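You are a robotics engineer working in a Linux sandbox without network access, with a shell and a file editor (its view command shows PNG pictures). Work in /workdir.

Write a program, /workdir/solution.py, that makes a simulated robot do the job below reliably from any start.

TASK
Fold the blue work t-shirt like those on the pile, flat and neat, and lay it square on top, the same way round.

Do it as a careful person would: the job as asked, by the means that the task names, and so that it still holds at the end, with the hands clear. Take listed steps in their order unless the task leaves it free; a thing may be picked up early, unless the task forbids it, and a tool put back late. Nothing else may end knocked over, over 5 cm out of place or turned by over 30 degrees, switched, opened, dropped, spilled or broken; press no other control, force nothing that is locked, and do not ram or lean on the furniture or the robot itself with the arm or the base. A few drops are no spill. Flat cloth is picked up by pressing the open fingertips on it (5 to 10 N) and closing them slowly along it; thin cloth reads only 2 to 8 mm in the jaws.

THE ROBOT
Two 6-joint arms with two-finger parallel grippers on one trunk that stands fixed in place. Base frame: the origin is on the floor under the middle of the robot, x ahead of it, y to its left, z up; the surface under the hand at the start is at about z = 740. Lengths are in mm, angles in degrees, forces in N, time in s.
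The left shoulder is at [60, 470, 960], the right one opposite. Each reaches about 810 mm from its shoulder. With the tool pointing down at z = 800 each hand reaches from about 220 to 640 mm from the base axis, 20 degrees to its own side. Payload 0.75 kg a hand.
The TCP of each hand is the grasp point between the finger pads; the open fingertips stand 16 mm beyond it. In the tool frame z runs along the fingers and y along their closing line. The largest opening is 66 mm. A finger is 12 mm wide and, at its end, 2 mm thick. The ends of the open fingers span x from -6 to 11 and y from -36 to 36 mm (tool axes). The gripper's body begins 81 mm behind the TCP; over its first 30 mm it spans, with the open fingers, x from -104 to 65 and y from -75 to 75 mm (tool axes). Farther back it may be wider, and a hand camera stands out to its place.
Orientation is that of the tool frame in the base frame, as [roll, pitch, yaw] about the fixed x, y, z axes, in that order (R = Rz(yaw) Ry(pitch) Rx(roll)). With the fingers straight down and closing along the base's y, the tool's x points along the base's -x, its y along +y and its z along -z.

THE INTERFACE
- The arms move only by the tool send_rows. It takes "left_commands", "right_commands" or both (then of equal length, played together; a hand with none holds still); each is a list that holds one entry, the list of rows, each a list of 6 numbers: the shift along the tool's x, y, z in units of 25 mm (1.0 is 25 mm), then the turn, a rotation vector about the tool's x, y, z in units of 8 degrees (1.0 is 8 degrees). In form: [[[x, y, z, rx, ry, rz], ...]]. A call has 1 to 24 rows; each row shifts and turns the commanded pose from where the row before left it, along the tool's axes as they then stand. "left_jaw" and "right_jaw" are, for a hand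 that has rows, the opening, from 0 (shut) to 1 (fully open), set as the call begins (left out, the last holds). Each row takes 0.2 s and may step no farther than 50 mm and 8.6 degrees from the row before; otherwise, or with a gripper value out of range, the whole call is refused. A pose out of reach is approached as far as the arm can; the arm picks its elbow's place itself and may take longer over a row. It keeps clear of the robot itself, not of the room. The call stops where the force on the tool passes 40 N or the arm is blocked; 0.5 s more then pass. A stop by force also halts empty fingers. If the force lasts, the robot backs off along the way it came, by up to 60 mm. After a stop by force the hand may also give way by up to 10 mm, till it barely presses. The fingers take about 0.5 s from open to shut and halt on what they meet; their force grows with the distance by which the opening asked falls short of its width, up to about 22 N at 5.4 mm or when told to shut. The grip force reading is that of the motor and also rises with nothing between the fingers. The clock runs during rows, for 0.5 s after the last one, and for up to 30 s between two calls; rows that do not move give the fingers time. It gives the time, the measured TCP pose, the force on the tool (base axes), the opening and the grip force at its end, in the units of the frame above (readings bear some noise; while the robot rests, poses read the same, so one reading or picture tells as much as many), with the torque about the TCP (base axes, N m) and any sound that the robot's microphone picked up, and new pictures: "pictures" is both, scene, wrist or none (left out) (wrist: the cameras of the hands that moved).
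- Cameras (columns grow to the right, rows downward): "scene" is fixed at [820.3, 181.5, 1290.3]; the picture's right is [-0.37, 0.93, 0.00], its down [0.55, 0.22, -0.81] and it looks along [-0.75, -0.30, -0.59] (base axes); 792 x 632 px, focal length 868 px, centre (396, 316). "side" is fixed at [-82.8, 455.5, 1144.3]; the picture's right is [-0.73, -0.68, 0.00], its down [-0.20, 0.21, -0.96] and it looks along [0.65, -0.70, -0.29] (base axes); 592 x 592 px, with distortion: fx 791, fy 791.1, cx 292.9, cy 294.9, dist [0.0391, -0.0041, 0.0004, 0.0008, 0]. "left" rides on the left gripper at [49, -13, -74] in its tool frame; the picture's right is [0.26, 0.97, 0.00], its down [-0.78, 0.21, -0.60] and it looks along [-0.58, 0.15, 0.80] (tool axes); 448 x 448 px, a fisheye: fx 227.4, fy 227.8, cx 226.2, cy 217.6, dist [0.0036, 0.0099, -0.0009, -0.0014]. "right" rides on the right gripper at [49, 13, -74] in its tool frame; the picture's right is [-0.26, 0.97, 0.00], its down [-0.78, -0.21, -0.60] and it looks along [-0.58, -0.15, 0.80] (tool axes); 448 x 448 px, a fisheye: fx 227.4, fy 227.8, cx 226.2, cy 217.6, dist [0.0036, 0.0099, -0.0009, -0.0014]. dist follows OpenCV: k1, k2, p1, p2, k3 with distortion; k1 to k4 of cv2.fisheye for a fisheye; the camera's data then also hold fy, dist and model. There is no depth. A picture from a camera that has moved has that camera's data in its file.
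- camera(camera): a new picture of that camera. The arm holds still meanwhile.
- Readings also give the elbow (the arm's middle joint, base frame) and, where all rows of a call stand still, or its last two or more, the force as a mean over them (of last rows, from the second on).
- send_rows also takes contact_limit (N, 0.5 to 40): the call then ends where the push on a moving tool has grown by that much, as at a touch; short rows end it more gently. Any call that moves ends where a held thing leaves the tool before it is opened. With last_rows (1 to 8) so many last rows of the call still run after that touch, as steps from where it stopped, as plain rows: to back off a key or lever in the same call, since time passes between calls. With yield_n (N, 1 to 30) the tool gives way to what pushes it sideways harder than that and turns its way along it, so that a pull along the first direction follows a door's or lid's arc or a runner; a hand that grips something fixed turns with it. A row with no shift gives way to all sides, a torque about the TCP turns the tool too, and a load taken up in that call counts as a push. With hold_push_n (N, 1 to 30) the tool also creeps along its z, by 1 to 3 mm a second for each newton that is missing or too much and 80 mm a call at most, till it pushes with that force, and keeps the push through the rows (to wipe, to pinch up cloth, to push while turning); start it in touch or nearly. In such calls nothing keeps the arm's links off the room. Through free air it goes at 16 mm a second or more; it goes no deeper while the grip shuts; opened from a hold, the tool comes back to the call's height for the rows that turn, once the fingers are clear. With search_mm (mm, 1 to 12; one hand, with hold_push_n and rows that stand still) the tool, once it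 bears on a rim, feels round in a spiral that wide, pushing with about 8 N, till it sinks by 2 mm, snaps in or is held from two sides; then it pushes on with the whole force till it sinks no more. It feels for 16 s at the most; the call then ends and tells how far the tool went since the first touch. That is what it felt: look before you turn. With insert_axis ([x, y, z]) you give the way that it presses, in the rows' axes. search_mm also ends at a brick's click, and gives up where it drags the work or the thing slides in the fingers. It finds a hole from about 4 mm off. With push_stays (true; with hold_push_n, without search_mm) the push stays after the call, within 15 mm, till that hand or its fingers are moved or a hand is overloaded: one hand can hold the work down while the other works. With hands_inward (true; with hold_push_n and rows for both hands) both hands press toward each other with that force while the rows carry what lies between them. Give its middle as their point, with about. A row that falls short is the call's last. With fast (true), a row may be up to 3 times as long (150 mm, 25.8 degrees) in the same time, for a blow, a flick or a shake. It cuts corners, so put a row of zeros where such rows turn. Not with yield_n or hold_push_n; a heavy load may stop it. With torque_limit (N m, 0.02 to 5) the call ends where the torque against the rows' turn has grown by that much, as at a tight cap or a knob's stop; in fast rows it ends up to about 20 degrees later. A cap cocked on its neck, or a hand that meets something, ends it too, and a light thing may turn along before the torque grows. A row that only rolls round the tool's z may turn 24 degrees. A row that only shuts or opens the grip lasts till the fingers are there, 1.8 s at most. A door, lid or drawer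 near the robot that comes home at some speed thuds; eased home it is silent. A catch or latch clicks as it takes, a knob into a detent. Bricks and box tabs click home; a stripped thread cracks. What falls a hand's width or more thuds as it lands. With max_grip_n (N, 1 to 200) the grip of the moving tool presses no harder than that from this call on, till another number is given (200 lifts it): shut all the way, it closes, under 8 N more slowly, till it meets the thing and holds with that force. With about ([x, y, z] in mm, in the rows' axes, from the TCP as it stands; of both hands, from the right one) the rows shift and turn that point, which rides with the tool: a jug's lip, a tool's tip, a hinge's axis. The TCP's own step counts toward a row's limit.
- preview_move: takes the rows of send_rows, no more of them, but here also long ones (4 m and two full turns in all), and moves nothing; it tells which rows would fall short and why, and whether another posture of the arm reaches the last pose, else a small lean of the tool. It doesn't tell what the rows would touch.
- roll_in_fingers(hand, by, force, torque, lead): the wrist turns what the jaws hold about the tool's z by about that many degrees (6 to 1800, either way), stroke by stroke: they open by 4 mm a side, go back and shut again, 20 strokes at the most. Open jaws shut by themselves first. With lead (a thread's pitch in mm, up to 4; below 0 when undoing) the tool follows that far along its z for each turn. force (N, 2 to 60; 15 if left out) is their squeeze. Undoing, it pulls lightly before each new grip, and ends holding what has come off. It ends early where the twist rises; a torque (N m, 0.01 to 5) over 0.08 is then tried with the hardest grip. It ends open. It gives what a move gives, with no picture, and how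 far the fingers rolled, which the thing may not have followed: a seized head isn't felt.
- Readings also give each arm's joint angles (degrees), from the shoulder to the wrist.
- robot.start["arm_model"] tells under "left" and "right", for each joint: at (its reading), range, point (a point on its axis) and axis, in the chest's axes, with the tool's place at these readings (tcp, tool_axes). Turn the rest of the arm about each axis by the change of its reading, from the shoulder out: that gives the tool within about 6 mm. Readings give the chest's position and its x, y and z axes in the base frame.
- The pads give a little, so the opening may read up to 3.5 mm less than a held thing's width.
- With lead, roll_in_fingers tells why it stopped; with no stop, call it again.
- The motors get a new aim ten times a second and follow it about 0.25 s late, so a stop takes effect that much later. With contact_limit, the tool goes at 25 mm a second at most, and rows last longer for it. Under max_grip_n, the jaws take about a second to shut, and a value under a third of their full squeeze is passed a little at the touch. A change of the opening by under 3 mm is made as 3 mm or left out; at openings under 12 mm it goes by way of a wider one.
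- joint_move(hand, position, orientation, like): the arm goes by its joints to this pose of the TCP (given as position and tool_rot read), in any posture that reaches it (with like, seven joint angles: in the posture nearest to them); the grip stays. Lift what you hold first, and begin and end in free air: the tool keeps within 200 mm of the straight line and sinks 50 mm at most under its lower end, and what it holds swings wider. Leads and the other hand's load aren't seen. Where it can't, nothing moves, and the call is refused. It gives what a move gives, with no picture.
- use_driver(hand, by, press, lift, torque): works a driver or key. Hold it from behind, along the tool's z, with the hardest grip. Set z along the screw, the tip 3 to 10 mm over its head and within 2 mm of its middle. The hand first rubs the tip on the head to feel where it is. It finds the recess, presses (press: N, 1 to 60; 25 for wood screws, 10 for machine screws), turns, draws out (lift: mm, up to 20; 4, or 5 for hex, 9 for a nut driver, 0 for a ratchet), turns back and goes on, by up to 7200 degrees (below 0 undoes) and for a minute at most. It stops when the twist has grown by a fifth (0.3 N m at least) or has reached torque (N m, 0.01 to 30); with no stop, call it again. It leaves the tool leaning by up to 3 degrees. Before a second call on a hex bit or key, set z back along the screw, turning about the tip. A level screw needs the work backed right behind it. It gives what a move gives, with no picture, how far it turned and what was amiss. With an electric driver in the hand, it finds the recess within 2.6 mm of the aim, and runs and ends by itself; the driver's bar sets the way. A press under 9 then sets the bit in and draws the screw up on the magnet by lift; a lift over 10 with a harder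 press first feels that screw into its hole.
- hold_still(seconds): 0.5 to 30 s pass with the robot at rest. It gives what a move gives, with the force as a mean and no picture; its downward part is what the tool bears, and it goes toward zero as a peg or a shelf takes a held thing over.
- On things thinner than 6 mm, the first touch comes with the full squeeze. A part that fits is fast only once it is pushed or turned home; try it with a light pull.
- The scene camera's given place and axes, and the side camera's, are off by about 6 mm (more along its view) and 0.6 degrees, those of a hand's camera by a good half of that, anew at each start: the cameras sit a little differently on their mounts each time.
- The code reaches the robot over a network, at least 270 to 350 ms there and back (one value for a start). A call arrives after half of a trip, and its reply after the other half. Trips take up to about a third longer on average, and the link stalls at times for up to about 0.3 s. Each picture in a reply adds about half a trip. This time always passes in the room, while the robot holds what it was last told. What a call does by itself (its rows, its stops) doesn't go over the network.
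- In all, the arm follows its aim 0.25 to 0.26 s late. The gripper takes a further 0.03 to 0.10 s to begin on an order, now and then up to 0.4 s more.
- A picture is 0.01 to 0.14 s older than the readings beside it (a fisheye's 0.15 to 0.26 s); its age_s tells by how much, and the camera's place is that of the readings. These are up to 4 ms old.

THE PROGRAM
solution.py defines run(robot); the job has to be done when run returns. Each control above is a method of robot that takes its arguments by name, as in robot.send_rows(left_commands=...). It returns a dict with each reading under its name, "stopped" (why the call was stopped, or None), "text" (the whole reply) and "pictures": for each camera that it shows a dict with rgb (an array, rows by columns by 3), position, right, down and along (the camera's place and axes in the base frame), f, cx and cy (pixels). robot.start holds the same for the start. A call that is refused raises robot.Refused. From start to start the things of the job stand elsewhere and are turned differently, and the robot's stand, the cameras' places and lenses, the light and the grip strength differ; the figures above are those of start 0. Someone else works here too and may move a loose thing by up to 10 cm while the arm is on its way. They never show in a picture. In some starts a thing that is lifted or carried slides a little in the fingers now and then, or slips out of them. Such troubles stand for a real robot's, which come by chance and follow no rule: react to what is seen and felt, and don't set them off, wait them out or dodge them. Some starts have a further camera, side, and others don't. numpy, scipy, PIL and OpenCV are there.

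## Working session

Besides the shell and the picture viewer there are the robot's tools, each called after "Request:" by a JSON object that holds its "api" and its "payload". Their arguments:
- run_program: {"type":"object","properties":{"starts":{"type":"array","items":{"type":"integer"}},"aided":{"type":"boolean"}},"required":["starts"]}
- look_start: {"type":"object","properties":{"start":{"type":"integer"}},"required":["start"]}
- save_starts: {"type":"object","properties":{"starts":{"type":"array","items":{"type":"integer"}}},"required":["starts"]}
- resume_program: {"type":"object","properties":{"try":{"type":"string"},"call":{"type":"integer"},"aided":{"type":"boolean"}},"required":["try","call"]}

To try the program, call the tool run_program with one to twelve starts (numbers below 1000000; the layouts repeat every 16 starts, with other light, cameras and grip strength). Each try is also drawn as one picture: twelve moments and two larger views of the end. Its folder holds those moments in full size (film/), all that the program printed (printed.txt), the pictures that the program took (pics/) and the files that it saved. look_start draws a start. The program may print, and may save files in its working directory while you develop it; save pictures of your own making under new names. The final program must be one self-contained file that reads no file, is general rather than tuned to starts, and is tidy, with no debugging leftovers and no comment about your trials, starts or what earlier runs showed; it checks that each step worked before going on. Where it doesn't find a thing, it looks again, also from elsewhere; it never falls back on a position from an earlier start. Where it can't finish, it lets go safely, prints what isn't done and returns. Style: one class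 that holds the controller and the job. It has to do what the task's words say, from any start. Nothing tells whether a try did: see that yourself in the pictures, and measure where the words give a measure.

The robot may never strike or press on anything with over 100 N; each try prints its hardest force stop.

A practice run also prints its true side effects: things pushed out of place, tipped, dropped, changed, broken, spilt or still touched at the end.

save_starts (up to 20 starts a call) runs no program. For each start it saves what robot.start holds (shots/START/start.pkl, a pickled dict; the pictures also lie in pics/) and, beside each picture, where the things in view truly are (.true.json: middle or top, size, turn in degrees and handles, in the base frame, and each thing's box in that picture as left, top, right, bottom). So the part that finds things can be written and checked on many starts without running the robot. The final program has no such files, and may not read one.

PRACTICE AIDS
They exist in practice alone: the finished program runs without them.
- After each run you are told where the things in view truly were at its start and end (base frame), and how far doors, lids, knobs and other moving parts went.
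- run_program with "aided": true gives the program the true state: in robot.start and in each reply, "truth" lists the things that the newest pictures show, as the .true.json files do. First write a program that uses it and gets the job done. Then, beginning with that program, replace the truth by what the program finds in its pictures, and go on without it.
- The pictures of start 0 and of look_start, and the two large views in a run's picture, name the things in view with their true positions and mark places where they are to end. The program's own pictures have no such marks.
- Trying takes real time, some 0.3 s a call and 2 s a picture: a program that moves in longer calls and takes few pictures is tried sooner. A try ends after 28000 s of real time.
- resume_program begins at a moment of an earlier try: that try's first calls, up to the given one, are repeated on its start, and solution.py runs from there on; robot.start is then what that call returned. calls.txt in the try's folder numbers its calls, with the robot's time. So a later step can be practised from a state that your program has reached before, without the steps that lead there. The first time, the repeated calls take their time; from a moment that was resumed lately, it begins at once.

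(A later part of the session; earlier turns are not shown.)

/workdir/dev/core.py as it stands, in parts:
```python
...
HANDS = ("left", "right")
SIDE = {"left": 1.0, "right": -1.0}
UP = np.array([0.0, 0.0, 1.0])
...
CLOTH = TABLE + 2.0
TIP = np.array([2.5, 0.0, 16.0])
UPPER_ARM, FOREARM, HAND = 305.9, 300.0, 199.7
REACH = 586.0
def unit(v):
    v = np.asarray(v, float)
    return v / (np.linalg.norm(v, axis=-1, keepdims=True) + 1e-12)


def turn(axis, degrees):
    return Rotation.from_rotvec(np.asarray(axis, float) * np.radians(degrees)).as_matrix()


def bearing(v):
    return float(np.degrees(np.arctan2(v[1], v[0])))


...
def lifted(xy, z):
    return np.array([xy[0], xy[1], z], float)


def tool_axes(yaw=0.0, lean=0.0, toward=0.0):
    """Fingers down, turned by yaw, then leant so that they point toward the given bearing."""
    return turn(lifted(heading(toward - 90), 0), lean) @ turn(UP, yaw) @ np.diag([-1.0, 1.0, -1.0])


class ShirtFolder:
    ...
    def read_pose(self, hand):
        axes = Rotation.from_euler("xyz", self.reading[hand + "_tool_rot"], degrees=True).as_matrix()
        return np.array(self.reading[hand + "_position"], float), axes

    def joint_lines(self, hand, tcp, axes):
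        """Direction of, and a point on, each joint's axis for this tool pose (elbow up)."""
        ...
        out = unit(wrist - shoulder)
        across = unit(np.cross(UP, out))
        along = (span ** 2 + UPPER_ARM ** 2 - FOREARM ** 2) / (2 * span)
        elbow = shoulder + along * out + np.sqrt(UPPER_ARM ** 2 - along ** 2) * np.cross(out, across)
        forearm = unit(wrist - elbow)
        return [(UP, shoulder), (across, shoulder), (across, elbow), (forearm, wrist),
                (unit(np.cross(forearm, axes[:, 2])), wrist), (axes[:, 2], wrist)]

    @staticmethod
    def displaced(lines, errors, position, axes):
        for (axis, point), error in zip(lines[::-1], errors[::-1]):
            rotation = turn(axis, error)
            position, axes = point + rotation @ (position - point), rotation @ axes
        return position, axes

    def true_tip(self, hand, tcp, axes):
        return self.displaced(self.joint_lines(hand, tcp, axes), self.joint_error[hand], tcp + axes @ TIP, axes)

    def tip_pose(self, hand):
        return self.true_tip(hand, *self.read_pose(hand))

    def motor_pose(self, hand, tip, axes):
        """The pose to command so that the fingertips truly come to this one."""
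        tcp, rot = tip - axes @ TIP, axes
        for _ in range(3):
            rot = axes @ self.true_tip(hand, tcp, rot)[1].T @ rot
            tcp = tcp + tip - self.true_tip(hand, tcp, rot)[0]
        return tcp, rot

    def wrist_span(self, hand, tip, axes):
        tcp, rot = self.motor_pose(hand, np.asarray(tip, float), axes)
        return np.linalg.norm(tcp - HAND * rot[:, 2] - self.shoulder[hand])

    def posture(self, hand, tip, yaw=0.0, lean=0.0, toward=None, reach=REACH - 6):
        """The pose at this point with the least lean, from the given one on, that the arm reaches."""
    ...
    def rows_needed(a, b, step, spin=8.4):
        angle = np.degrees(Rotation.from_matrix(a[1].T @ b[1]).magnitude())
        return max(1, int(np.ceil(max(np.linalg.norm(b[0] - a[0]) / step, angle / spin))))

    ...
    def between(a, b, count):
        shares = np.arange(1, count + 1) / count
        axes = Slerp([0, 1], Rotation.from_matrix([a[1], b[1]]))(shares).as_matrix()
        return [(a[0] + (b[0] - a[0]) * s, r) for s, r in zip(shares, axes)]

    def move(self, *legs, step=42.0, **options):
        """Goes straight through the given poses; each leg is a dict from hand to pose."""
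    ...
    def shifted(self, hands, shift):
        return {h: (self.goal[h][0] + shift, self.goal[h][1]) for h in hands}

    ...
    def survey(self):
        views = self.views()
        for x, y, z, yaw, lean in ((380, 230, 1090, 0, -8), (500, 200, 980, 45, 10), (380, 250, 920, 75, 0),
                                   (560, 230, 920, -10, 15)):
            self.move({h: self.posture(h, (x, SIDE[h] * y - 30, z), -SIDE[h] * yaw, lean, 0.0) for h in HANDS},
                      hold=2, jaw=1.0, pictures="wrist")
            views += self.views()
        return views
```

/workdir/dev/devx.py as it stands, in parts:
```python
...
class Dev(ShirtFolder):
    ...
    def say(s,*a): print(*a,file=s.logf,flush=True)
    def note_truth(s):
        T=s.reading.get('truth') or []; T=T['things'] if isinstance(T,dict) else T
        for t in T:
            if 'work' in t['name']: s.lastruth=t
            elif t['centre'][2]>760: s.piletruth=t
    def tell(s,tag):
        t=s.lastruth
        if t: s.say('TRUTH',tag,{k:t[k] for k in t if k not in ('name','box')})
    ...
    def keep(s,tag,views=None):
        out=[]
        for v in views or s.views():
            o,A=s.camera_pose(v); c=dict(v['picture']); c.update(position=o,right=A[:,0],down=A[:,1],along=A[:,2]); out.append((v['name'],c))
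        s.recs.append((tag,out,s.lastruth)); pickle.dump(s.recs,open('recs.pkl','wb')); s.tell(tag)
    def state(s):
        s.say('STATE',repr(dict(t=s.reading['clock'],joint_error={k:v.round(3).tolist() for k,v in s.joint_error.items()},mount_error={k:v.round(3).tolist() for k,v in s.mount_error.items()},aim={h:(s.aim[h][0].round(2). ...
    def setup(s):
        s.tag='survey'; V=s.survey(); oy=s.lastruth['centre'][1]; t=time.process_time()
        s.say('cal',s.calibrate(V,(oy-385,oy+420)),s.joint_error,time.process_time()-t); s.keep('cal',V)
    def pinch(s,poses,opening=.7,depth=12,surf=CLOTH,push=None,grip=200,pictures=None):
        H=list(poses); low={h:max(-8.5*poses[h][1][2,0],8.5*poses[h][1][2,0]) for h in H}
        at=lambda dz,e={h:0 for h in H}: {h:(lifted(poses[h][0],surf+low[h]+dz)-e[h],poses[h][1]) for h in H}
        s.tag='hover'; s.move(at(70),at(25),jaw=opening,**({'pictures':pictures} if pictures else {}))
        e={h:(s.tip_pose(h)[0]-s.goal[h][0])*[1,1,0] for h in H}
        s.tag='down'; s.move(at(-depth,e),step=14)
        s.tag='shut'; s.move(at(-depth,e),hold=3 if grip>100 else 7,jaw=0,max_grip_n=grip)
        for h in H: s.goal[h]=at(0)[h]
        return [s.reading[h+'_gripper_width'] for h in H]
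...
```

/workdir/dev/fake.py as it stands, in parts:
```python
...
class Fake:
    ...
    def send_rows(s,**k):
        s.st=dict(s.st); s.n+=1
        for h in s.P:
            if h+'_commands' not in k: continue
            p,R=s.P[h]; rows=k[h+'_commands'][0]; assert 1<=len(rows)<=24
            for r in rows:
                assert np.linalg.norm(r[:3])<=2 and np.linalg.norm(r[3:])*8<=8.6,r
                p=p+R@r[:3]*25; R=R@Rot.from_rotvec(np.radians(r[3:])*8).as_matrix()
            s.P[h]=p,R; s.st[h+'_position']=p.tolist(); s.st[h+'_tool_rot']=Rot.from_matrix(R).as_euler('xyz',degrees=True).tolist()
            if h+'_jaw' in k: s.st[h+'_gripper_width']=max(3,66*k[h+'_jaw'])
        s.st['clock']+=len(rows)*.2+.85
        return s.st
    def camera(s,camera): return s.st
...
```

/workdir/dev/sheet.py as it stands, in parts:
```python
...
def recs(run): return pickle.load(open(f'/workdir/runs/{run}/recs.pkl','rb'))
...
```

```bash
cd /workdir; python3 - <<'EOF'
s=open('dev/core.py').read()
a=s.index("    def wrist_span("); b=s.index("    @staticmethod\n    def rows_needed")
s=s[:a]+'''    def limits(self, hand, tcp, axes):
        """By how much a commanded pose overstretches the arm, and by how much it leaves the wrist too straight."""
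        lines = self.joint_lines(hand, tcp, axes)
        across, elbow, forearm, wrist = lines[1][0], lines[2][1], *lines[3]
        rise = np.degrees(np.arcsin((elbow[2] - self.shoulder[hand][2]) / UPPER_ARM))
        bend = np.degrees(np.arctan2(np.cross(forearm, axes[:, 2]) @ across, forearm @ axes[:, 2]))
        stretch = np.linalg.norm(wrist - self.shoulder[hand]) - REACH
        return max(stretch, 3 * (11.5 - rise), 2 * (bend - 118)), 12 - bend

    def reachable(self, hand, tip, axes):
        return max(self.limits(hand, *self.motor_pose(hand, tip, axes))) <= 0

    def within_reach(self, hand, tip, axes):
        """The command for this pose, with the tool leant, and at last drawn in, as far as the arm needs."""
        tcp, axes = self.motor_pose(hand, tip, axes)
        point = tcp + axes @ TIP
        out = unit((point - self.shoulder[hand]) * [1, 1, 0])
        outward, inward = turn(np.cross(out, UP), 0.5), turn(np.cross(out, UP), -0.5)
        for _ in range(400):
            stretch, straight = self.limits(hand, point - axes @ TIP, axes)
            if stretch <= 0 and straight <= 0:
                break
            if stretch > 0 and straight > -1:
                point = point - 2 * unit(point - self.shoulder[hand])
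            else:
                axes = (outward if stretch > 0 else inward) @ axes
        return point - axes @ TIP, axes

    def pinch_pose(self, hand, xy, closing, height=CLOTH):
        """Fingertips level on this point, closing as nearly along the given bearing as the arm's reach allows."""
        radial = bearing(lifted(xy, 0) - self.shoulder[hand])
        yaw = radial + (closing - radial) % 180 - 90
        tip = lifted(xy, height - 14)
        for share in np.linspace(0, 1, 9):
            toward = yaw + share * (radial - yaw)
            for lean in np.arange(0, 27 + 20 * share, 2.0):
                axes = tool_axes(toward, lean, toward)
                if self.reachable(hand, tip, axes) and self.reachable(hand, tip + 50 * UP, axes):
                    return lifted(xy, height), axes
        return None

    # ---- motion

    def follow(self, paths, jaw=None, hold=0, pictures=None, **options):
        """Plays true fingertip poses, one list a hand and all equally long, a row each."""
        aims = {h: [self.aim[h]] + [self.within_reach(h, *pose) for pose in path] for h, path in paths.items()}
        steps = {h: [self.aim[h]] for h in paths}
        for i in range(len(next(iter(paths.values())))):
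            count = max(self.rows_needed(a[i], a[i + 1], 49.0) for a in aims.values())
            for hand, a in aims.items():
                steps[hand] += self.between(a[i], a[i + 1], count)
        rows = {hand: [] for hand in paths}
        for hand, poses in steps.items():
            for (p, r), (q, s) in zip(poses, poses[1:]):
                spin = np.degrees(Rotation.from_matrix(r.T @ s).as_rotvec())
                rows[hand].append(np.r_[r.T @ (q - p) / 25, spin / 8].round(5).tolist())
            rows[hand] += [[0.0] * 6] * hold
            self.aim[hand], self.goal[hand] = poses[-1], paths[hand][-1]
        total = len(next(iter(rows.values())))
        for first in range(0, total, 24):
            call = dict(options)
            for hand in paths:
                call[hand + "_commands"] = [rows[hand][first:first + 24]]
                if jaw is not None:
                    call[hand + "_jaw"] = jaw
            if pictures and first + 24 >= total:
                call["pictures"] = pictures
            self.reading = self.robot.send_rows(**call)
            if self.reading["stopped"] or "out of reach" in self.reading["text"]:
                for hand in paths:
                    self.aim[hand], self.goal[hand] = self.read_pose(hand), self.tip_pose(hand)
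                return False
        return True

'''+s[b:]
s=s.replace("self.posture(h, (x, SIDE[h] * y - 30, z), -SIDE[h] * yaw, lean, 0.0)","(np.array([x, SIDE[h] * y - 30.0, z]), tool_axes(-SIDE[h] * yaw, lean))")
open('dev/core.py','w').write(s)
d=open('dev/devx.py').read()
a=d.index("    def pinch(")
d=d[:a]+'''    V=dict(opening=1.,depth=8,grip=None,shift=False,tilt=25)
    def snap(s,tag):
        for c in ('scene','side'):
            if c in s.robot.start['pictures'] or c=='scene':
                r=s.robot.camera(camera=c); s.reading=r; s.note_truth(); s.recs.append(('snap '+tag,[(c,r['pictures'][c])],None))
        s.tell(tag)
    def pinch(s,poses,surf=CLOTH,still=None,tries=3):
        V=s.V; H=list(poses); low={h:8.5*abs(poses[h][1][2,0]) for h in H}; out=[]
        at=lambda H,dz,e={h:0 for h in H}: {h:(lifted(poses[h][0],surf+low[h]+dz)-e[h],poses[h][1]) for h in H}
        todo=H
        for k in range(tries):
            s.tag='hover'; s.move(*([at(todo,70)] if k==0 else []),at(todo,22),jaw=V['opening'] if k==0 else 1.)
            e={h:(s.tip_pose(h)[0]-s.goal[h][0])*[1,1,0] for h in todo}
            s.tag='down'; s.move(at(todo,-V['depth']-2*k,e),step=14)
            s.tag='shut'; kw=dict(max_grip_n=V['grip']) if V['grip'] else {}
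            if still is not None and V['shift']:
                for f in (1/3,2/3,1):
                    s.move({h:(s.goal[h][0]+np.array(still)*11*V['opening'],s.goal[h][1]) for h in todo},jaw=V['opening']*(1-f),step=6,**kw)
                s.move(s.shifted(todo,0),jaw=0,**kw)
            else: s.move(s.shifted(todo,np.array([0,0,-.3])),step=.05,jaw=0,**kw)
            for h in todo: s.goal[h]=(lifted(s.goal[h][0]+e[h],surf),s.goal[h][1])
            out.append([s.reading[h+'_gripper_width'] for h in todo])
            todo=[h for h in todo if s.reading[h+'_gripper_width']<1.3]
            if not todo: break
            s.move(at(todo,25))
        s.W.append(out)
    W=[]
    def release(s,H,away,opening=.3):
        s.tag='open'; s.move(s.shifted(H,UP*.2),step=.1,jaw=opening)
        s.tag='up'; s.move(s.shifted(H,np.array(away)*25+UP*10),s.shifted(H,np.array(away)*40+UP*70),step=25)
    def overview(s,tag,y=0,x=400,lean=8,pictures='wrist'):
        s.tag='view'; s.move({h:(np.array([x,SIDE[h]*260+y*.6,1150]),tool_axes(0,lean)) for h in HANDS},hold=2,jaw=1.,pictures=pictures); s.keep(tag)
    def legs(s,H,*offs):
        # offsets (dx,dy,z above the cloth,tilt toward +x) from the present goal
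        g={h:s.goal[h] for h in H}
        return [{h:(lifted(g[h][0][:2]+(o[0],o[1]),CLOTH+o[2]),turn([0,-1,0],o[3])@g[h][1]) for h in H} for o in offs]
'''
open('dev/devx.py','w').write(d)
EOF
cat > dev/e4.py <<'EOF'
def run(robot):
    d=Dev(robot); d.setup(); sh=d.lastruth; oy=sh['centre'][1]
    d.V=dict(zip(('opening','depth','grip','shift','tilt'),{4:(1,8,None,False,25),7:(1,8,25,False,25),0:(1,4,None,True,25),13:(1,4,25,True,25),5:(.75,4,None,False,0),3:(.75,8,25,True,0),9:(1,8,None,True,40),12:(.75,4,25,False,40)}[d.lay]))
    d.say('variant',d.V); T=d.V['tilt']
    c=np.array(sh['own_corners']); nk=np.array(sh['neck'])
    P=dict(left=(590,nk[1]-90),right=(c[1,0]-35,c[1,1]+30))
    d.pinch({h:d.pinch_pose(h,P[h],0) for h in HANDS})
    d.tag='pull'; d.move(*d.legs(HANDS,(10,0,35,10),(115,0,30,0)),step=25)
    d.release(HANDS,(0,0,0),.6); d.overview('flat',oy)
    sh=d.lastruth; c=np.array(sh['own_corners']); nk=np.array(sh['neck'])
    hem=c[0,:2]+241*unit(c[1,:2]-c[0,:2]); u=unit(nk[:2]-hem); v=np.array([u[1],-u[0]])
    P=dict(left=nk[:2]-143*v-45*u,right=hem-143*v+25*u)
    d.pinch({h:d.pinch_pose(h,P[h],bearing(v)) for h in HANDS},still=(1,0,0))
    dx=290-np.mean([d.goal[h][0][0] for h in HANDS]); L=d.legs(HANDS,(30,0,70,0),(dx+225,0,225,T/2),(dx+30,0,35,T),(dx,0,18,T))
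    d.tag='lift'; d.move(*L[:2],step=30); d.snap('lift1')
    d.tag='lay'; d.move(*L[2:],step=25); d.snap('laid1')
    d.release(HANDS,(-1,0,0)); d.overview('fold1',oy,360)
    sh=d.lastruth; nk=np.array(sh['neck']); c=np.array(sh['own_corners']); hem=c[1,:2]-241*v; u=unit(nk[:2]-hem); v=np.array([u[1],-u[0]])
    P=dict(left=nk[:2]+143*v-45*u,right=hem+143*v+25*u)
    d.pinch({h:d.pinch_pose(h,P[h],bearing(v)) for h in HANDS},still=(-1,0,0))
    dx=np.mean([P[h][0]-d.goal[h][0][0] for h in HANDS])-30; L=d.legs(HANDS,(dx-40,0,60,0),(dx-190,0,215,0),(dx-25,0,45,-T/2),(dx,0,18,-T/2))
    d.tag='lift'; d.move(*L[:2],step=30); d.snap('lift2')
    d.tag='lay'; d.move(*L[2:],step=25); d.snap('laid2')
    d.release(HANDS,(1,0,0)); d.overview('fold2',oy,340); d.state()
    print(d.W)
EOF
cat dev/core.py dev/devx.py dev/e4.py > solution.py; sed -i "s/s.st\['clock'\]+=/s.st['text']=''; s.st['clock']+=/" dev/fake.py; time python3 dev/fake.py 4 13 5; grep -E "^(hover|pull|lift|lay)" tmp/f/log.txt | cut -c1-110
```

```text
[[[3, 3]], [[3, 3]], [[3, 3]]]
calls 27 clock 70
[[[3, 3]], [[3, 3]], [[3, 3]]]
calls 33 clock 74
[[[3, 3]], [[3, 3]], [[3, 3]]]
calls 27 clock 69
hover    t=14.7 l tip=[590.  126.  767.2] err=[-0. -0.  0.] rot=[-0.  0. -0.] F=[-0.1 -1.2  1.6] w=49.5 g=0.0 
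hover    t=14.7 r tip=[ 570. -422.  764.] err=[-0.  0. -0.] rot=[-0. -0.  0.] F=[ 0.   1.1 -0.2] w=49.5 g=0.1 
pull     t=20.4 l tip=[705. 126. 772.] err=[-0. -0.  0.] rot=[-17.9 -33.5  -0. ] F=[-0.1 -1.2  1.6] w=3 g=0.0 
pull     t=20.4 r tip=[ 685. -422.  772.] err=[-0.  0. -0.] rot=[  0.9 -11.5   0. ] F=[ 0.   1.1 -0.2] w=3 g=0
hover    t=31.6 l tip=[304.4 163.9 764. ] err=[-0.  0.  0.] rot=[ 0.  0. -0.] F=[-0.1 -1.2  1.6] w=49.5 g=0.0 
hover    t=31.6 r tip=[ 334.8 -438.4  764. ] err=[-0.  0. -0.] rot=[0. 0. 0.] F=[ 0.   1.1 -0.2] w=49.5 g=0.1 
lift     t=37.9 l tip=[499.8 163.9 967. ] err=[-0. -0.  0.] rot=[ 0.  0. -0.] F=[-0.1 -1.2  1.6] w=3 g=0.0 q=[
lift     t=37.9 r tip=[ 530.2 -438.4  967. ] err=[-0.  0. -0.] rot=[0. 0. 0.] F=[ 0.   1.1 -0.2] w=3 g=0.1 q=[
lay      t=41.4 l tip=[274.8 163.9 760. ] err=[-0.  0.  0.] rot=[ 0.  0. -0.] F=[-0.1 -1.2  1.6] w=3 g=0.0 q=[
lay      t=41.4 r tip=[ 305.2 -438.4  760. ] err=[-0.  0. -0.] rot=[0. 0. 0.] F=[ 0.   1.1 -0.2] w=3 g=0.1 q=[
hover    t=52.2 l tip=[581.7 154.5 766.9] err=[-0. -0.  0.] rot=[-0.  0. -0.] F=[-0.1 -1.2  1.6] w=49.5 g=0.0 
hover    t=52.2 r tip=[ 509.3 -456.2  764. ] err=[-0.  0. -0.] rot=[ 0.  0. -0.] F=[ 0.   1.1 -0.2] w=49.5 g=0
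lift     t=58.7 l tip=[361.7 154.5 957. ] err=[-0.  0.  0.] rot=[-0.  0. -0.] F=[-0.1 -1.2  1.6] w=3 g=0.0 q=[
lift     t=58.7 r tip=[ 289.3 -456.1  957. ] err=[-0.  0. -0.] rot=[ 0.  0. -0.] F=[ 0.   1.1 -0.2] w=3 g=0.1 
lay      t=62.0 l tip=[551.7 154.5 760. ] err=[-0. -0. -0.] rot=[-0.  0. -0.] F=[-0.1 -1.2  1.6] w=3 g=0.0 q=[
lay      t=62.0 r tip=[ 479.3 -456.1  760. ] err=[-0.  0. -0.] rot=[ 0.  0. -0.] F=[ 0.   1.1 -0.2] w=3 g=0.1 
real	0m4.452s
user	0m4.358s
sys	0m0.148s
```

```bash
cd /workdir && ls -la . dev runs && cat dev/core.py
```

```text
.:
total 56
drwxr-xr-x  8 agent agent  4096 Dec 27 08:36 .
drwxr-xr-x 22 root  root   4096 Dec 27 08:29 ..
drwxr-xr-x  2 agent agent  4096 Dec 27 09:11 dev
drwxr-xr-x  2 agent agent  4096 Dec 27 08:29 pics
drwxr-xr-x 21 agent agent  4096 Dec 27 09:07 runs
drwxr-xr-x 18 agent agent  4096 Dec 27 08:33 shots
-rw-r--r--  1 agent agent 24186 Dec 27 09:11 solution.py
drwxr-xr-x  3 agent agent  4096 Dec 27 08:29 start0
drwxr-xr-x  3 agent agent  4096 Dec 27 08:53 tmp

dev:
total 84
drwxr-xr-x 2 agent agent  4096 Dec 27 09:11 .
drwxr-xr-x 8 agent agent  4096 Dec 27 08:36 ..
-rw-r--r-- 1 agent agent  3968 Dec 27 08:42 base0.py
-rw-r--r-- 1 agent agent  7301 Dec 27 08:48 calib.py
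-rw-r--r-- 1 agent agent  1303 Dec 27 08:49 calib2.py
-rw-r--r-- 1 agent agent 17327 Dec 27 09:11 core.py
-rw-r--r-- 1 agent agent  4985 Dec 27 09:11 devx.py
-rw-r--r-- 1 agent agent  1022 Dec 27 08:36 e1.py
-rw-r--r-- 1 agent agent  1094 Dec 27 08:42 e2.py
-rw-r--r-- 1 agent agent  1300 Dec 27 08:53 e3.py
-rw-r--r-- 1 agent agent   806 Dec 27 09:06 e3b.py
-rw-r--r-- 1 agent agent  1874 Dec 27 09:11 e4.py
-rw-r--r-- 1 agent agent  1652 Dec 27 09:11 fake.py
-rw-r--r-- 1 agent agent  2148 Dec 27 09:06 sheet.py
-rw-r--r-- 1 agent agent  1934 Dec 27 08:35 vis.py

runs:
total 84
drwxr-xr-x 21 agent agent 4096 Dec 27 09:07 .
drwxr-xr-x  8 agent agent 4096 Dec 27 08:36 ..
drwxr-xr-x  3 agent agent 4096 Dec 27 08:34 002_start1
drwxr-xr-x  4 agent agent 4096 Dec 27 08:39 003_start4
drwxr-xr-x  4 agent agent 4096 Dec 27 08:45 004_start13
drwxr-xr-x  4 agent agent 4096 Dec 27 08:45 004_start4
drwxr-xr-x  4 agent agent 4096 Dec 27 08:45 004_start5
drwxr-xr-x  4 agent agent 4096 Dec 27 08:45 004_start7
drwxr-xr-x  4 agent agent 4096 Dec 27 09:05 005_start0
drwxr-xr-x  4 agent agent 4096 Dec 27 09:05 005_start1
drwxr-xr-x  4 agent agent 4096 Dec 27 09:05 005_start10
drwxr-xr-x  4 agent agent 4096 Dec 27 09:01 005_start11
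drwxr-xr-x  4 agent agent 4096 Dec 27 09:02 005_start2
drwxr-xr-x  4 agent agent 4096 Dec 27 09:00 005_start3
drwxr-xr-x  4 agent agent 4096 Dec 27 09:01 005_start4
drwxr-xr-x  4 agent agent 4096 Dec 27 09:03 005_start5
drwxr-xr-x  4 agent agent 4096 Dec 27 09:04 005_start6
drwxr-xr-x  4 agent agent 4096 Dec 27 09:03 005_start7
drwxr-xr-x  4 agent agent 4096 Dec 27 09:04 005_start8
drwxr-xr-x  4 agent agent 4096 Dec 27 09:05 005_start9
drwxr-xr-x  4 agent agent 4096 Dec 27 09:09 006_start1
import cv2
import numpy as np
from scipy import ndimage
from scipy.spatial import cKDTree
from scipy.spatial.transform import Rotation, Slerp

HANDS = ("left", "right")
SIDE = {"left": 1.0, "right": -1.0}
UP = np.array([0.0, 0.0, 1.0])
TABLE = 740.0
CLOTH = TABLE + 2.0
TIP = np.array([2.5, 0.0, 16.0])
UPPER_ARM, FOREARM, HAND = 305.9, 300.0, 199.7
REACH = 586.0


def unit(v):
    v = np.asarray(v, float)
    return v / (np.linalg.norm(v, axis=-1, keepdims=True) + 1e-12)


def turn(axis, degrees):
    return Rotation.from_rotvec(np.asarray(axis, float) * np.radians(degrees)).as_matrix()


def bearing(v):
    return float(np.degrees(np.arctan2(v[1], v[0])))


def heading(degrees):
    return np.array([np.cos(np.radians(degrees)), np.sin(np.radians(degrees))])


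def lifted(xy, z):
    return np.array([xy[0], xy[1], z], float)


def tool_axes(yaw=0.0, lean=0.0, toward=0.0):
    """Fingers down, turned by yaw, then leant so that they point toward the given bearing."""
    return turn(lifted(heading(toward - 90), 0), lean) @ turn(UP, yaw) @ np.diag([-1.0, 1.0, -1.0])


class ShirtFolder:
    def __init__(self, robot):
        self.robot = robot
        self.reading = robot.start
        self.shoulder = {h: np.array([60.0, 470.0 * SIDE[h], 960.0]) for h in HANDS}
        self.joint_error = {h: np.zeros(6) for h in HANDS}
        self.mount_error = {c: np.zeros(6) for c in (*HANDS, "scene", "side")}
        self.aim = {h: self.read_pose(h) for h in HANDS}
        self.goal = {h: self.tip_pose(h) for h in HANDS}

    # ---- kinematics

    def read_pose(self, hand):
        axes = Rotation.from_euler("xyz", self.reading[hand + "_tool_rot"], degrees=True).as_matrix()
        return np.array(self.reading[hand + "_position"], float), axes

    def joint_lines(self, hand, tcp, axes):
        """Direction of, and a point on, each joint's axis for this tool pose (elbow up)."""
        shoulder = self.shoulder[hand]
        wrist = tcp - HAND * axes[:, 2]
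        span = min(np.linalg.norm(wrist - shoulder), UPPER_ARM + FOREARM - 0.1)
        out = unit(wrist - shoulder)
        across = unit(np.cross(UP, out))
        along = (span ** 2 + UPPER_ARM ** 2 - FOREARM ** 2) / (2 * span)
        elbow = shoulder + along * out + np.sqrt(UPPER_ARM ** 2 - along ** 2) * np.cross(out, across)
        forearm = unit(wrist - elbow)
        return [(UP, shoulder), (across, shoulder), (across, elbow), (forearm, wrist),
                (unit(np.cross(forearm, axes[:, 2])), wrist), (axes[:, 2], wrist)]

    @staticmethod
    def displaced(lines, errors, position, axes):
        for (axis, point), error in zip(lines[::-1], errors[::-1]):
            rotation = turn(axis, error)
            position, axes = point + rotation @ (position - point), rotation @ axes
        return position, axes

    def true_tip(self, hand, tcp, axes):
        return self.displaced(self.joint_lines(hand, tcp, axes), self.joint_error[hand], tcp + axes @ TIP, axes)

    def tip_pose(self, hand):
        return self.true_tip(hand, *self.read_pose(hand))

    def motor_pose(self, hand, tip, axes):
        """The pose to command so that the fingertips truly come to this one."""
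        tcp, rot = tip - axes @ TIP, axes
        for _ in range(3):
            rot = axes @ self.true_tip(hand, tcp, rot)[1].T @ rot
            tcp = tcp + tip - self.true_tip(hand, tcp, rot)[0]
        return tcp, rot

    def limits(self, hand, tcp, axes):
        """By how much a commanded pose overstretches the arm, and by how much it leaves the wrist too straight."""
        lines = self.joint_lines(hand, tcp, axes)
        across, elbow, forearm, wrist = lines[1][0], lines[2][1], *lines[3]
        rise = np.degrees(np.arcsin((elbow[2] - self.shoulder[hand][2]) / UPPER_ARM))
        bend = np.degrees(np.arctan2(np.cross(forearm, axes[:, 2]) @ across, forearm @ axes[:, 2]))
        stretch = np.linalg.norm(wrist - self.shoulder[hand]) - REACH
        return max(stretch, 3 * (11.5 - rise), 2 * (bend - 118)), 12 - bend

    def reachable(self, hand, tip, axes):
        return max(self.limits(hand, *self.motor_pose(hand, tip, axes))) <= 0

    def within_reach(self, hand, tip, axes):
        """The command for this pose, with the tool leant, and at last drawn in, as far as the arm needs."""
        tcp, axes = self.motor_pose(hand, tip, axes)
        point = tcp + axes @ TIP
        out = unit((point - self.shoulder[hand]) * [1, 1, 0])
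        outward, inward = turn(np.cross(out, UP), 0.5), turn(np.cross(out, UP), -0.5)
        for _ in range(400):
            stretch, straight = self.limits(hand, point - axes @ TIP, axes)
            if stretch <= 0 and straight <= 0:
                break
            if stretch > 0 and straight > -1:
                point = point - 2 * unit(point - self.shoulder[hand])
            else:
                axes = (outward if stretch > 0 else inward) @ axes
        return point - axes @ TIP, axes

    def pinch_pose(self, hand, xy, closing, height=CLOTH):
        """Fingertips level on this point, closing as nearly along the given bearing as the arm's reach allows."""
        radial = bearing(lifted(xy, 0) - self.shoulder[hand])
        yaw = radial + (closing - radial) % 180 - 90
        tip = lifted(xy, height - 14)
        for share in np.linspace(0, 1, 9):
            toward = yaw + share * (radial - yaw)
            for lean in np.arange(0, 27 + 20 * share, 2.0):
                axes = tool_axes(toward, lean, toward)
                if self.reachable(hand, tip, axes) and self.reachable(hand, tip + 50 * UP, axes):
                    return lifted(xy, height), axes
        return None

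    # ---- motion

    def follow(self, paths, jaw=None, hold=0, pictures=None, **options):
        """Plays true fingertip poses, one list a hand and all equally long, a row each."""
        aims = {h: [self.aim[h]] + [self.within_reach(h, *pose) for pose in path] for h, path in paths.items()}
        steps = {h: [self.aim[h]] for h in paths}
        for i in range(len(next(iter(paths.values())))):
            count = max(self.rows_needed(a[i], a[i + 1], 49.0) for a in aims.values())
            for hand, a in aims.items():
                steps[hand] += self.between(a[i], a[i + 1], count)
        rows = {hand: [] for hand in paths}
        for hand, poses in steps.items():
            for (p, r), (q, s) in zip(poses, poses[1:]):
                spin = np.degrees(Rotation.from_matrix(r.T @ s).as_rotvec())
                rows[hand].append(np.r_[r.T @ (q - p) / 25, spin / 8].round(5).tolist())
            rows[hand] += [[0.0] * 6] * hold
            self.aim[hand], self.goal[hand] = poses[-1], paths[hand][-1]
        total = len(next(iter(rows.values())))
        for first in range(0, total, 24):
            call = dict(options)
            for hand in paths:
                call[hand + "_commands"] = [rows[hand][first:first + 24]]
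                if jaw is not None:
                    call[hand + "_jaw"] = jaw
            if pictures and first + 24 >= total:
                call["pictures"] = pictures
            self.reading = self.robot.send_rows(**call)
            if self.reading["stopped"] or "out of reach" in self.reading["text"]:
                for hand in paths:
                    self.aim[hand], self.goal[hand] = self.read_pose(hand), self.tip_pose(hand)
                return False
        return True

    @staticmethod
    def rows_needed(a, b, step, spin=8.4):
        angle = np.degrees(Rotation.from_matrix(a[1].T @ b[1]).magnitude())
        return max(1, int(np.ceil(max(np.linalg.norm(b[0] - a[0]) / step, angle / spin))))

    @staticmethod
    def between(a, b, count):
        shares = np.arange(1, count + 1) / count
        axes = Slerp([0, 1], Rotation.from_matrix([a[1], b[1]]))(shares).as_matrix()
        return [(a[0] + (b[0] - a[0]) * s, r) for s, r in zip(shares, axes)]

    def move(self, *legs, step=42.0, **options):
        """Goes straight through the given poses; each leg is a dict from hand to pose."""
        paths = {hand: [] for hand in legs[0]}
        at = {hand: self.goal[hand] for hand in paths}
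        for leg in legs:
            count = max(self.rows_needed(at[h], leg[h], step, 7.8) for h in paths)
            for hand in paths:
                paths[hand] += self.between(at[hand], leg[hand], count)
            at = leg
        return self.follow(paths, **options)

    def shifted(self, hands, shift):
        return {h: (self.goal[h][0] + shift, self.goal[h][1]) for h in hands}

    # ---- pictures

    @staticmethod
    def rays(picture, pixels):
        a = (pixels[:, 0] - picture["cx"]) / picture["f"]
        b = (pixels[:, 1] - picture["cy"]) / picture.get("fy", picture["f"])
        k = picture.get("dist")
        if picture.get("model") == "fisheye":
            radius = np.hypot(a, b) + 1e-9
            angle = radius
            for _ in range(5):
                angle = radius / np.polyval([k[3], k[2], k[1], k[0], 1], angle ** 2)
            return np.stack([np.sin(angle) * a / radius, np.sin(angle) * b / radius, np.cos(angle)], 1)
        if k is not None and len(a):
            a, b = cv2.undistortPoints(np.stack([a, b], 1)[:, None], np.eye(3), np.array(k, float))[:, 0].T
        return unit(np.stack([a, b, np.ones_like(a)], 1))

    def views(self):
        """The pictures of the last reply, each with what is needed to place its camera."""
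        found = []
        for name, picture in self.reading["pictures"].items():
            view = dict(name=name, picture=picture, play=np.zeros(6), origin=np.array(picture["position"], float),
                        axes=np.array([picture["right"], picture["down"], picture["along"]], float).T)
            if name in HANDS:
                view["lines"] = self.joint_lines(name, *self.read_pose(name))
            found.append(view)
        return found

    def camera_pose(self, view):
        error = self.mount_error[view["name"]]
        origin, axes = view["origin"] + view["axes"] @ error[:3], view["axes"] @ turn(error[3:], 1.0)
        if "lines" in view:
            return self.displaced(view["lines"], self.joint_error[view["name"]] + view["play"], origin, axes)
        return origin, axes

    def on_plane(self, view, rays, height=CLOTH):
        origin, axes = self.camera_pose(view)
        d = rays @ axes.T
        return origin[:2] + d[:, :2] * ((height - origin[2]) / np.minimum(d[:, 2], -1e-3))[:, None]

    @staticmethod
    def edges(picture):
        """Sub-pixel points on the cloth's outline (kind 0) and the print's (kind 1), with outward normals."""
        image = cv2.GaussianBlur(picture["rgb"].astype("f4"), (0, 0), 0.8)
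        red, green, blue = image.transpose(2, 0, 1)
        total = red + green + blue + 30
        inside = np.zeros(red.shape, bool)
        inside[3:-3, 3:-3] = True
        if picture.get("model") == "fisheye":
            v, u = np.indices(red.shape)
            inside &= np.hypot(u - picture["cx"], v - picture["cy"]) < 238
        blueness, yellowness = blue - red, (red + green) / 2 - blue
        sure = (blueness / total > 0.12) & (blue > 70) & inside
        none = np.zeros(0), np.zeros((0, 2)), np.zeros((0, 2))
        if sure.sum() < 200:
            return none
        cloth = np.median(image[sure], 0)
        light = (blueness / total < 0.03) & (green > 1.15 * cloth[1]) & inside
        if light.sum() < 200:
            return none
        table = np.median(image[light], 0)
        masks = [(0, blueness, blueness > (cloth[2] - cloth[0] + table[2] - table[0]) / 2)]
        yellow = (yellowness / total > 0.13) & (red > 110) & inside
        if yellow.sum() > 30:
            level = (np.median(yellowness[yellow]) + (cloth[0] + cloth[1]) / 2 - cloth[2]) / 2
            masks.append((1, yellowness, (yellowness > level) & ndimage.binary_dilation(yellow, iterations=3)))

        def at(field, points):
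            return ndimage.map_coordinates(field.astype("f4"), points.T[::-1], order=1, mode="nearest")

        found = [none]
        for kind, field, mask in masks:
            contours = cv2.findContours(mask.astype("u1"), cv2.RETR_EXTERNAL, cv2.CHAIN_APPROX_NONE)[0]
            contours = [c[:, 0] for c in contours if len(c) > 40]
            if not contours:
                continue
            points = np.vstack(contours)[::3].astype(float)
            dv, du = np.gradient(cv2.GaussianBlur(field, (0, 0), 1.5))
            normals = -unit(np.stack([at(du, points), at(dv, points)], 1))
            profile = np.stack([at(field, points + normals * s) for s in np.arange(-4, 4.1, 0.5)], 1)
            high, low = profile[:, :2].mean(1, keepdims=True), profile[:, -2:].mean(1, keepdims=True)
            points += normals * (np.clip((profile - low) / (high - low + 1e-6), 0, 1).sum(1, keepdims=True) / 2 - 4.25)
            outer, inner = points + 4 * normals, points - 4 * normals
            good = (at(inside, outer) > 0.99) & (at(inside, inner) > 0.99)
            if kind == 0:
                good &= (at(green, outer) > 0.72 * table[1]) & (at(blueness / total, outer) < 0.04)
                good &= (at(blueness / total, inner) > 0.1) & (at(yellowness / total, outer) < 0.11)
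            else:
                good &= (at(blueness / total, outer) > 0.08) & (at(blue, outer) > 0.6 * cloth[2])
            found.append((np.full(good.sum(), kind), points[good], normals[good]))
        return tuple(np.concatenate(part) for part in zip(*found))

    def calibrate(self, views, y_range):
        """Fits the joints' zero errors and the cameras' mounts so that all views show the shirt in one place."""
        used = []
        for view in views:
            kind, pixels, normals = self.edges(view["picture"])
            rays = self.rays(view["picture"], pixels)
            xy = self.on_plane(view, rays)
            keep = (rays @ view["axes"][2] < -0.35) & (xy[:, 1] > y_range[0]) & (xy[:, 1] < y_range[1])
            if keep.sum() > 15:
                pixels, normals = pixels[keep], normals[keep]
                steps = (0, normals[:, ::-1] * [1, -1], normals)
                used.append((view, kind[keep], [self.rays(view["picture"], pixels + s) for s in steps]))
        unknowns = [(self.joint_error[h], i, s) for h in HANDS for i, s in enumerate((0.8, 0.6, 0.7, 3, 3, 3))]
        for name, error in self.mount_error.items():
            spread = (2, 2, 2, 0.25, 0.25, 0.25) if name in HANDS else (3.5, 3.5, 6, 0.35, 0.35, 0.35)
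            unknowns += [(error, i, s) for i, s in enumerate(spread)]
        unknowns += [(v["play"], i, 0.25) for v, _, _ in used if "lines" in v for i in (3, 4, 5)]
        firmness = np.array([s for _, _, s in unknowns], float) ** -2
        for gate in (60, 45, 30, 20, 12, 8, 6, 5):
            seen = []
            for view, kind, (rays, along, outward) in used:
                xy = self.on_plane(view, rays)
                normals = unit(self.on_plane(view, along) - xy)[:, ::-1] * [1, -1]
                pixel = np.sum(normals * (self.on_plane(view, outward) - xy), 1)
                normals *= np.sign(pixel)[:, None]
                slope = np.zeros((len(xy), 2, len(unknowns)))
                own = (self.joint_error.get(view["name"]), self.mount_error[view["name"]], view["play"])
                for k, (array, i, _) in enumerate(unknowns):
                    if any(array is a for a in own):
                        array[i] += 1e-3
                        slope[:, :, k] = (self.on_plane(view, rays) - xy) / 1e-3
                        array[i] -= 1e-3
                keys = np.c_[xy, normals * gate * 1.2, kind * 1000]
                seen.append((xy, normals, 0.5 + 0.3 * pixel ** 2, slope, keys, cKDTree(keys)))
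            matrix, push = np.diag(firmness), -firmness * [a[i] for a, i, _ in unknowns]
            gaps = []
            for first in seen:
                for second in seen:
                    if first is second:
                        continue
                    distance, j = second[5].query(first[4], distance_upper_bound=gate + 3)
                    i = np.flatnonzero(np.isfinite(distance))
                    j = j[i]
                    gap = np.sum((first[0][i] - second[0][j]) * second[1][j], 1)
                    rows = np.einsum("na,nak->nk", second[1][j], first[3][i] - second[3][j])
                    noise = first[2][i] + second[2][j]
                    weight = 1 / (noise * (1 + gap ** 2 / (noise + (gate / 4) ** 2)) * 3 * len(seen))
                    matrix += (rows.T * weight) @ rows
                    push -= (rows.T * weight) @ gap
                    gaps.append(gap)
            for (array, i, _), change in zip(unknowns, np.linalg.solve(matrix, push)):
                array[i] += change
        self.goal = {h: self.true_tip(h, *self.aim[h]) for h in HANDS}
        gaps = np.concatenate(gaps)
        return len(gaps), np.median(np.abs(gaps))

    def survey(self):
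        views = self.views()
        for x, y, z, yaw, lean in ((380, 230, 1090, 0, -8), (500, 200, 980, 45, 10), (380, 250, 920, 75, 0),
                                   (560, 230, 920, -10, 15)):
            self.move({h: (np.array([x, SIDE[h] * y - 30.0, z]), tool_axes(-SIDE[h] * yaw, lean)) for h in HANDS},
                      hold=2, jaw=1.0, pictures="wrist")
            views += self.views()
        return views
```

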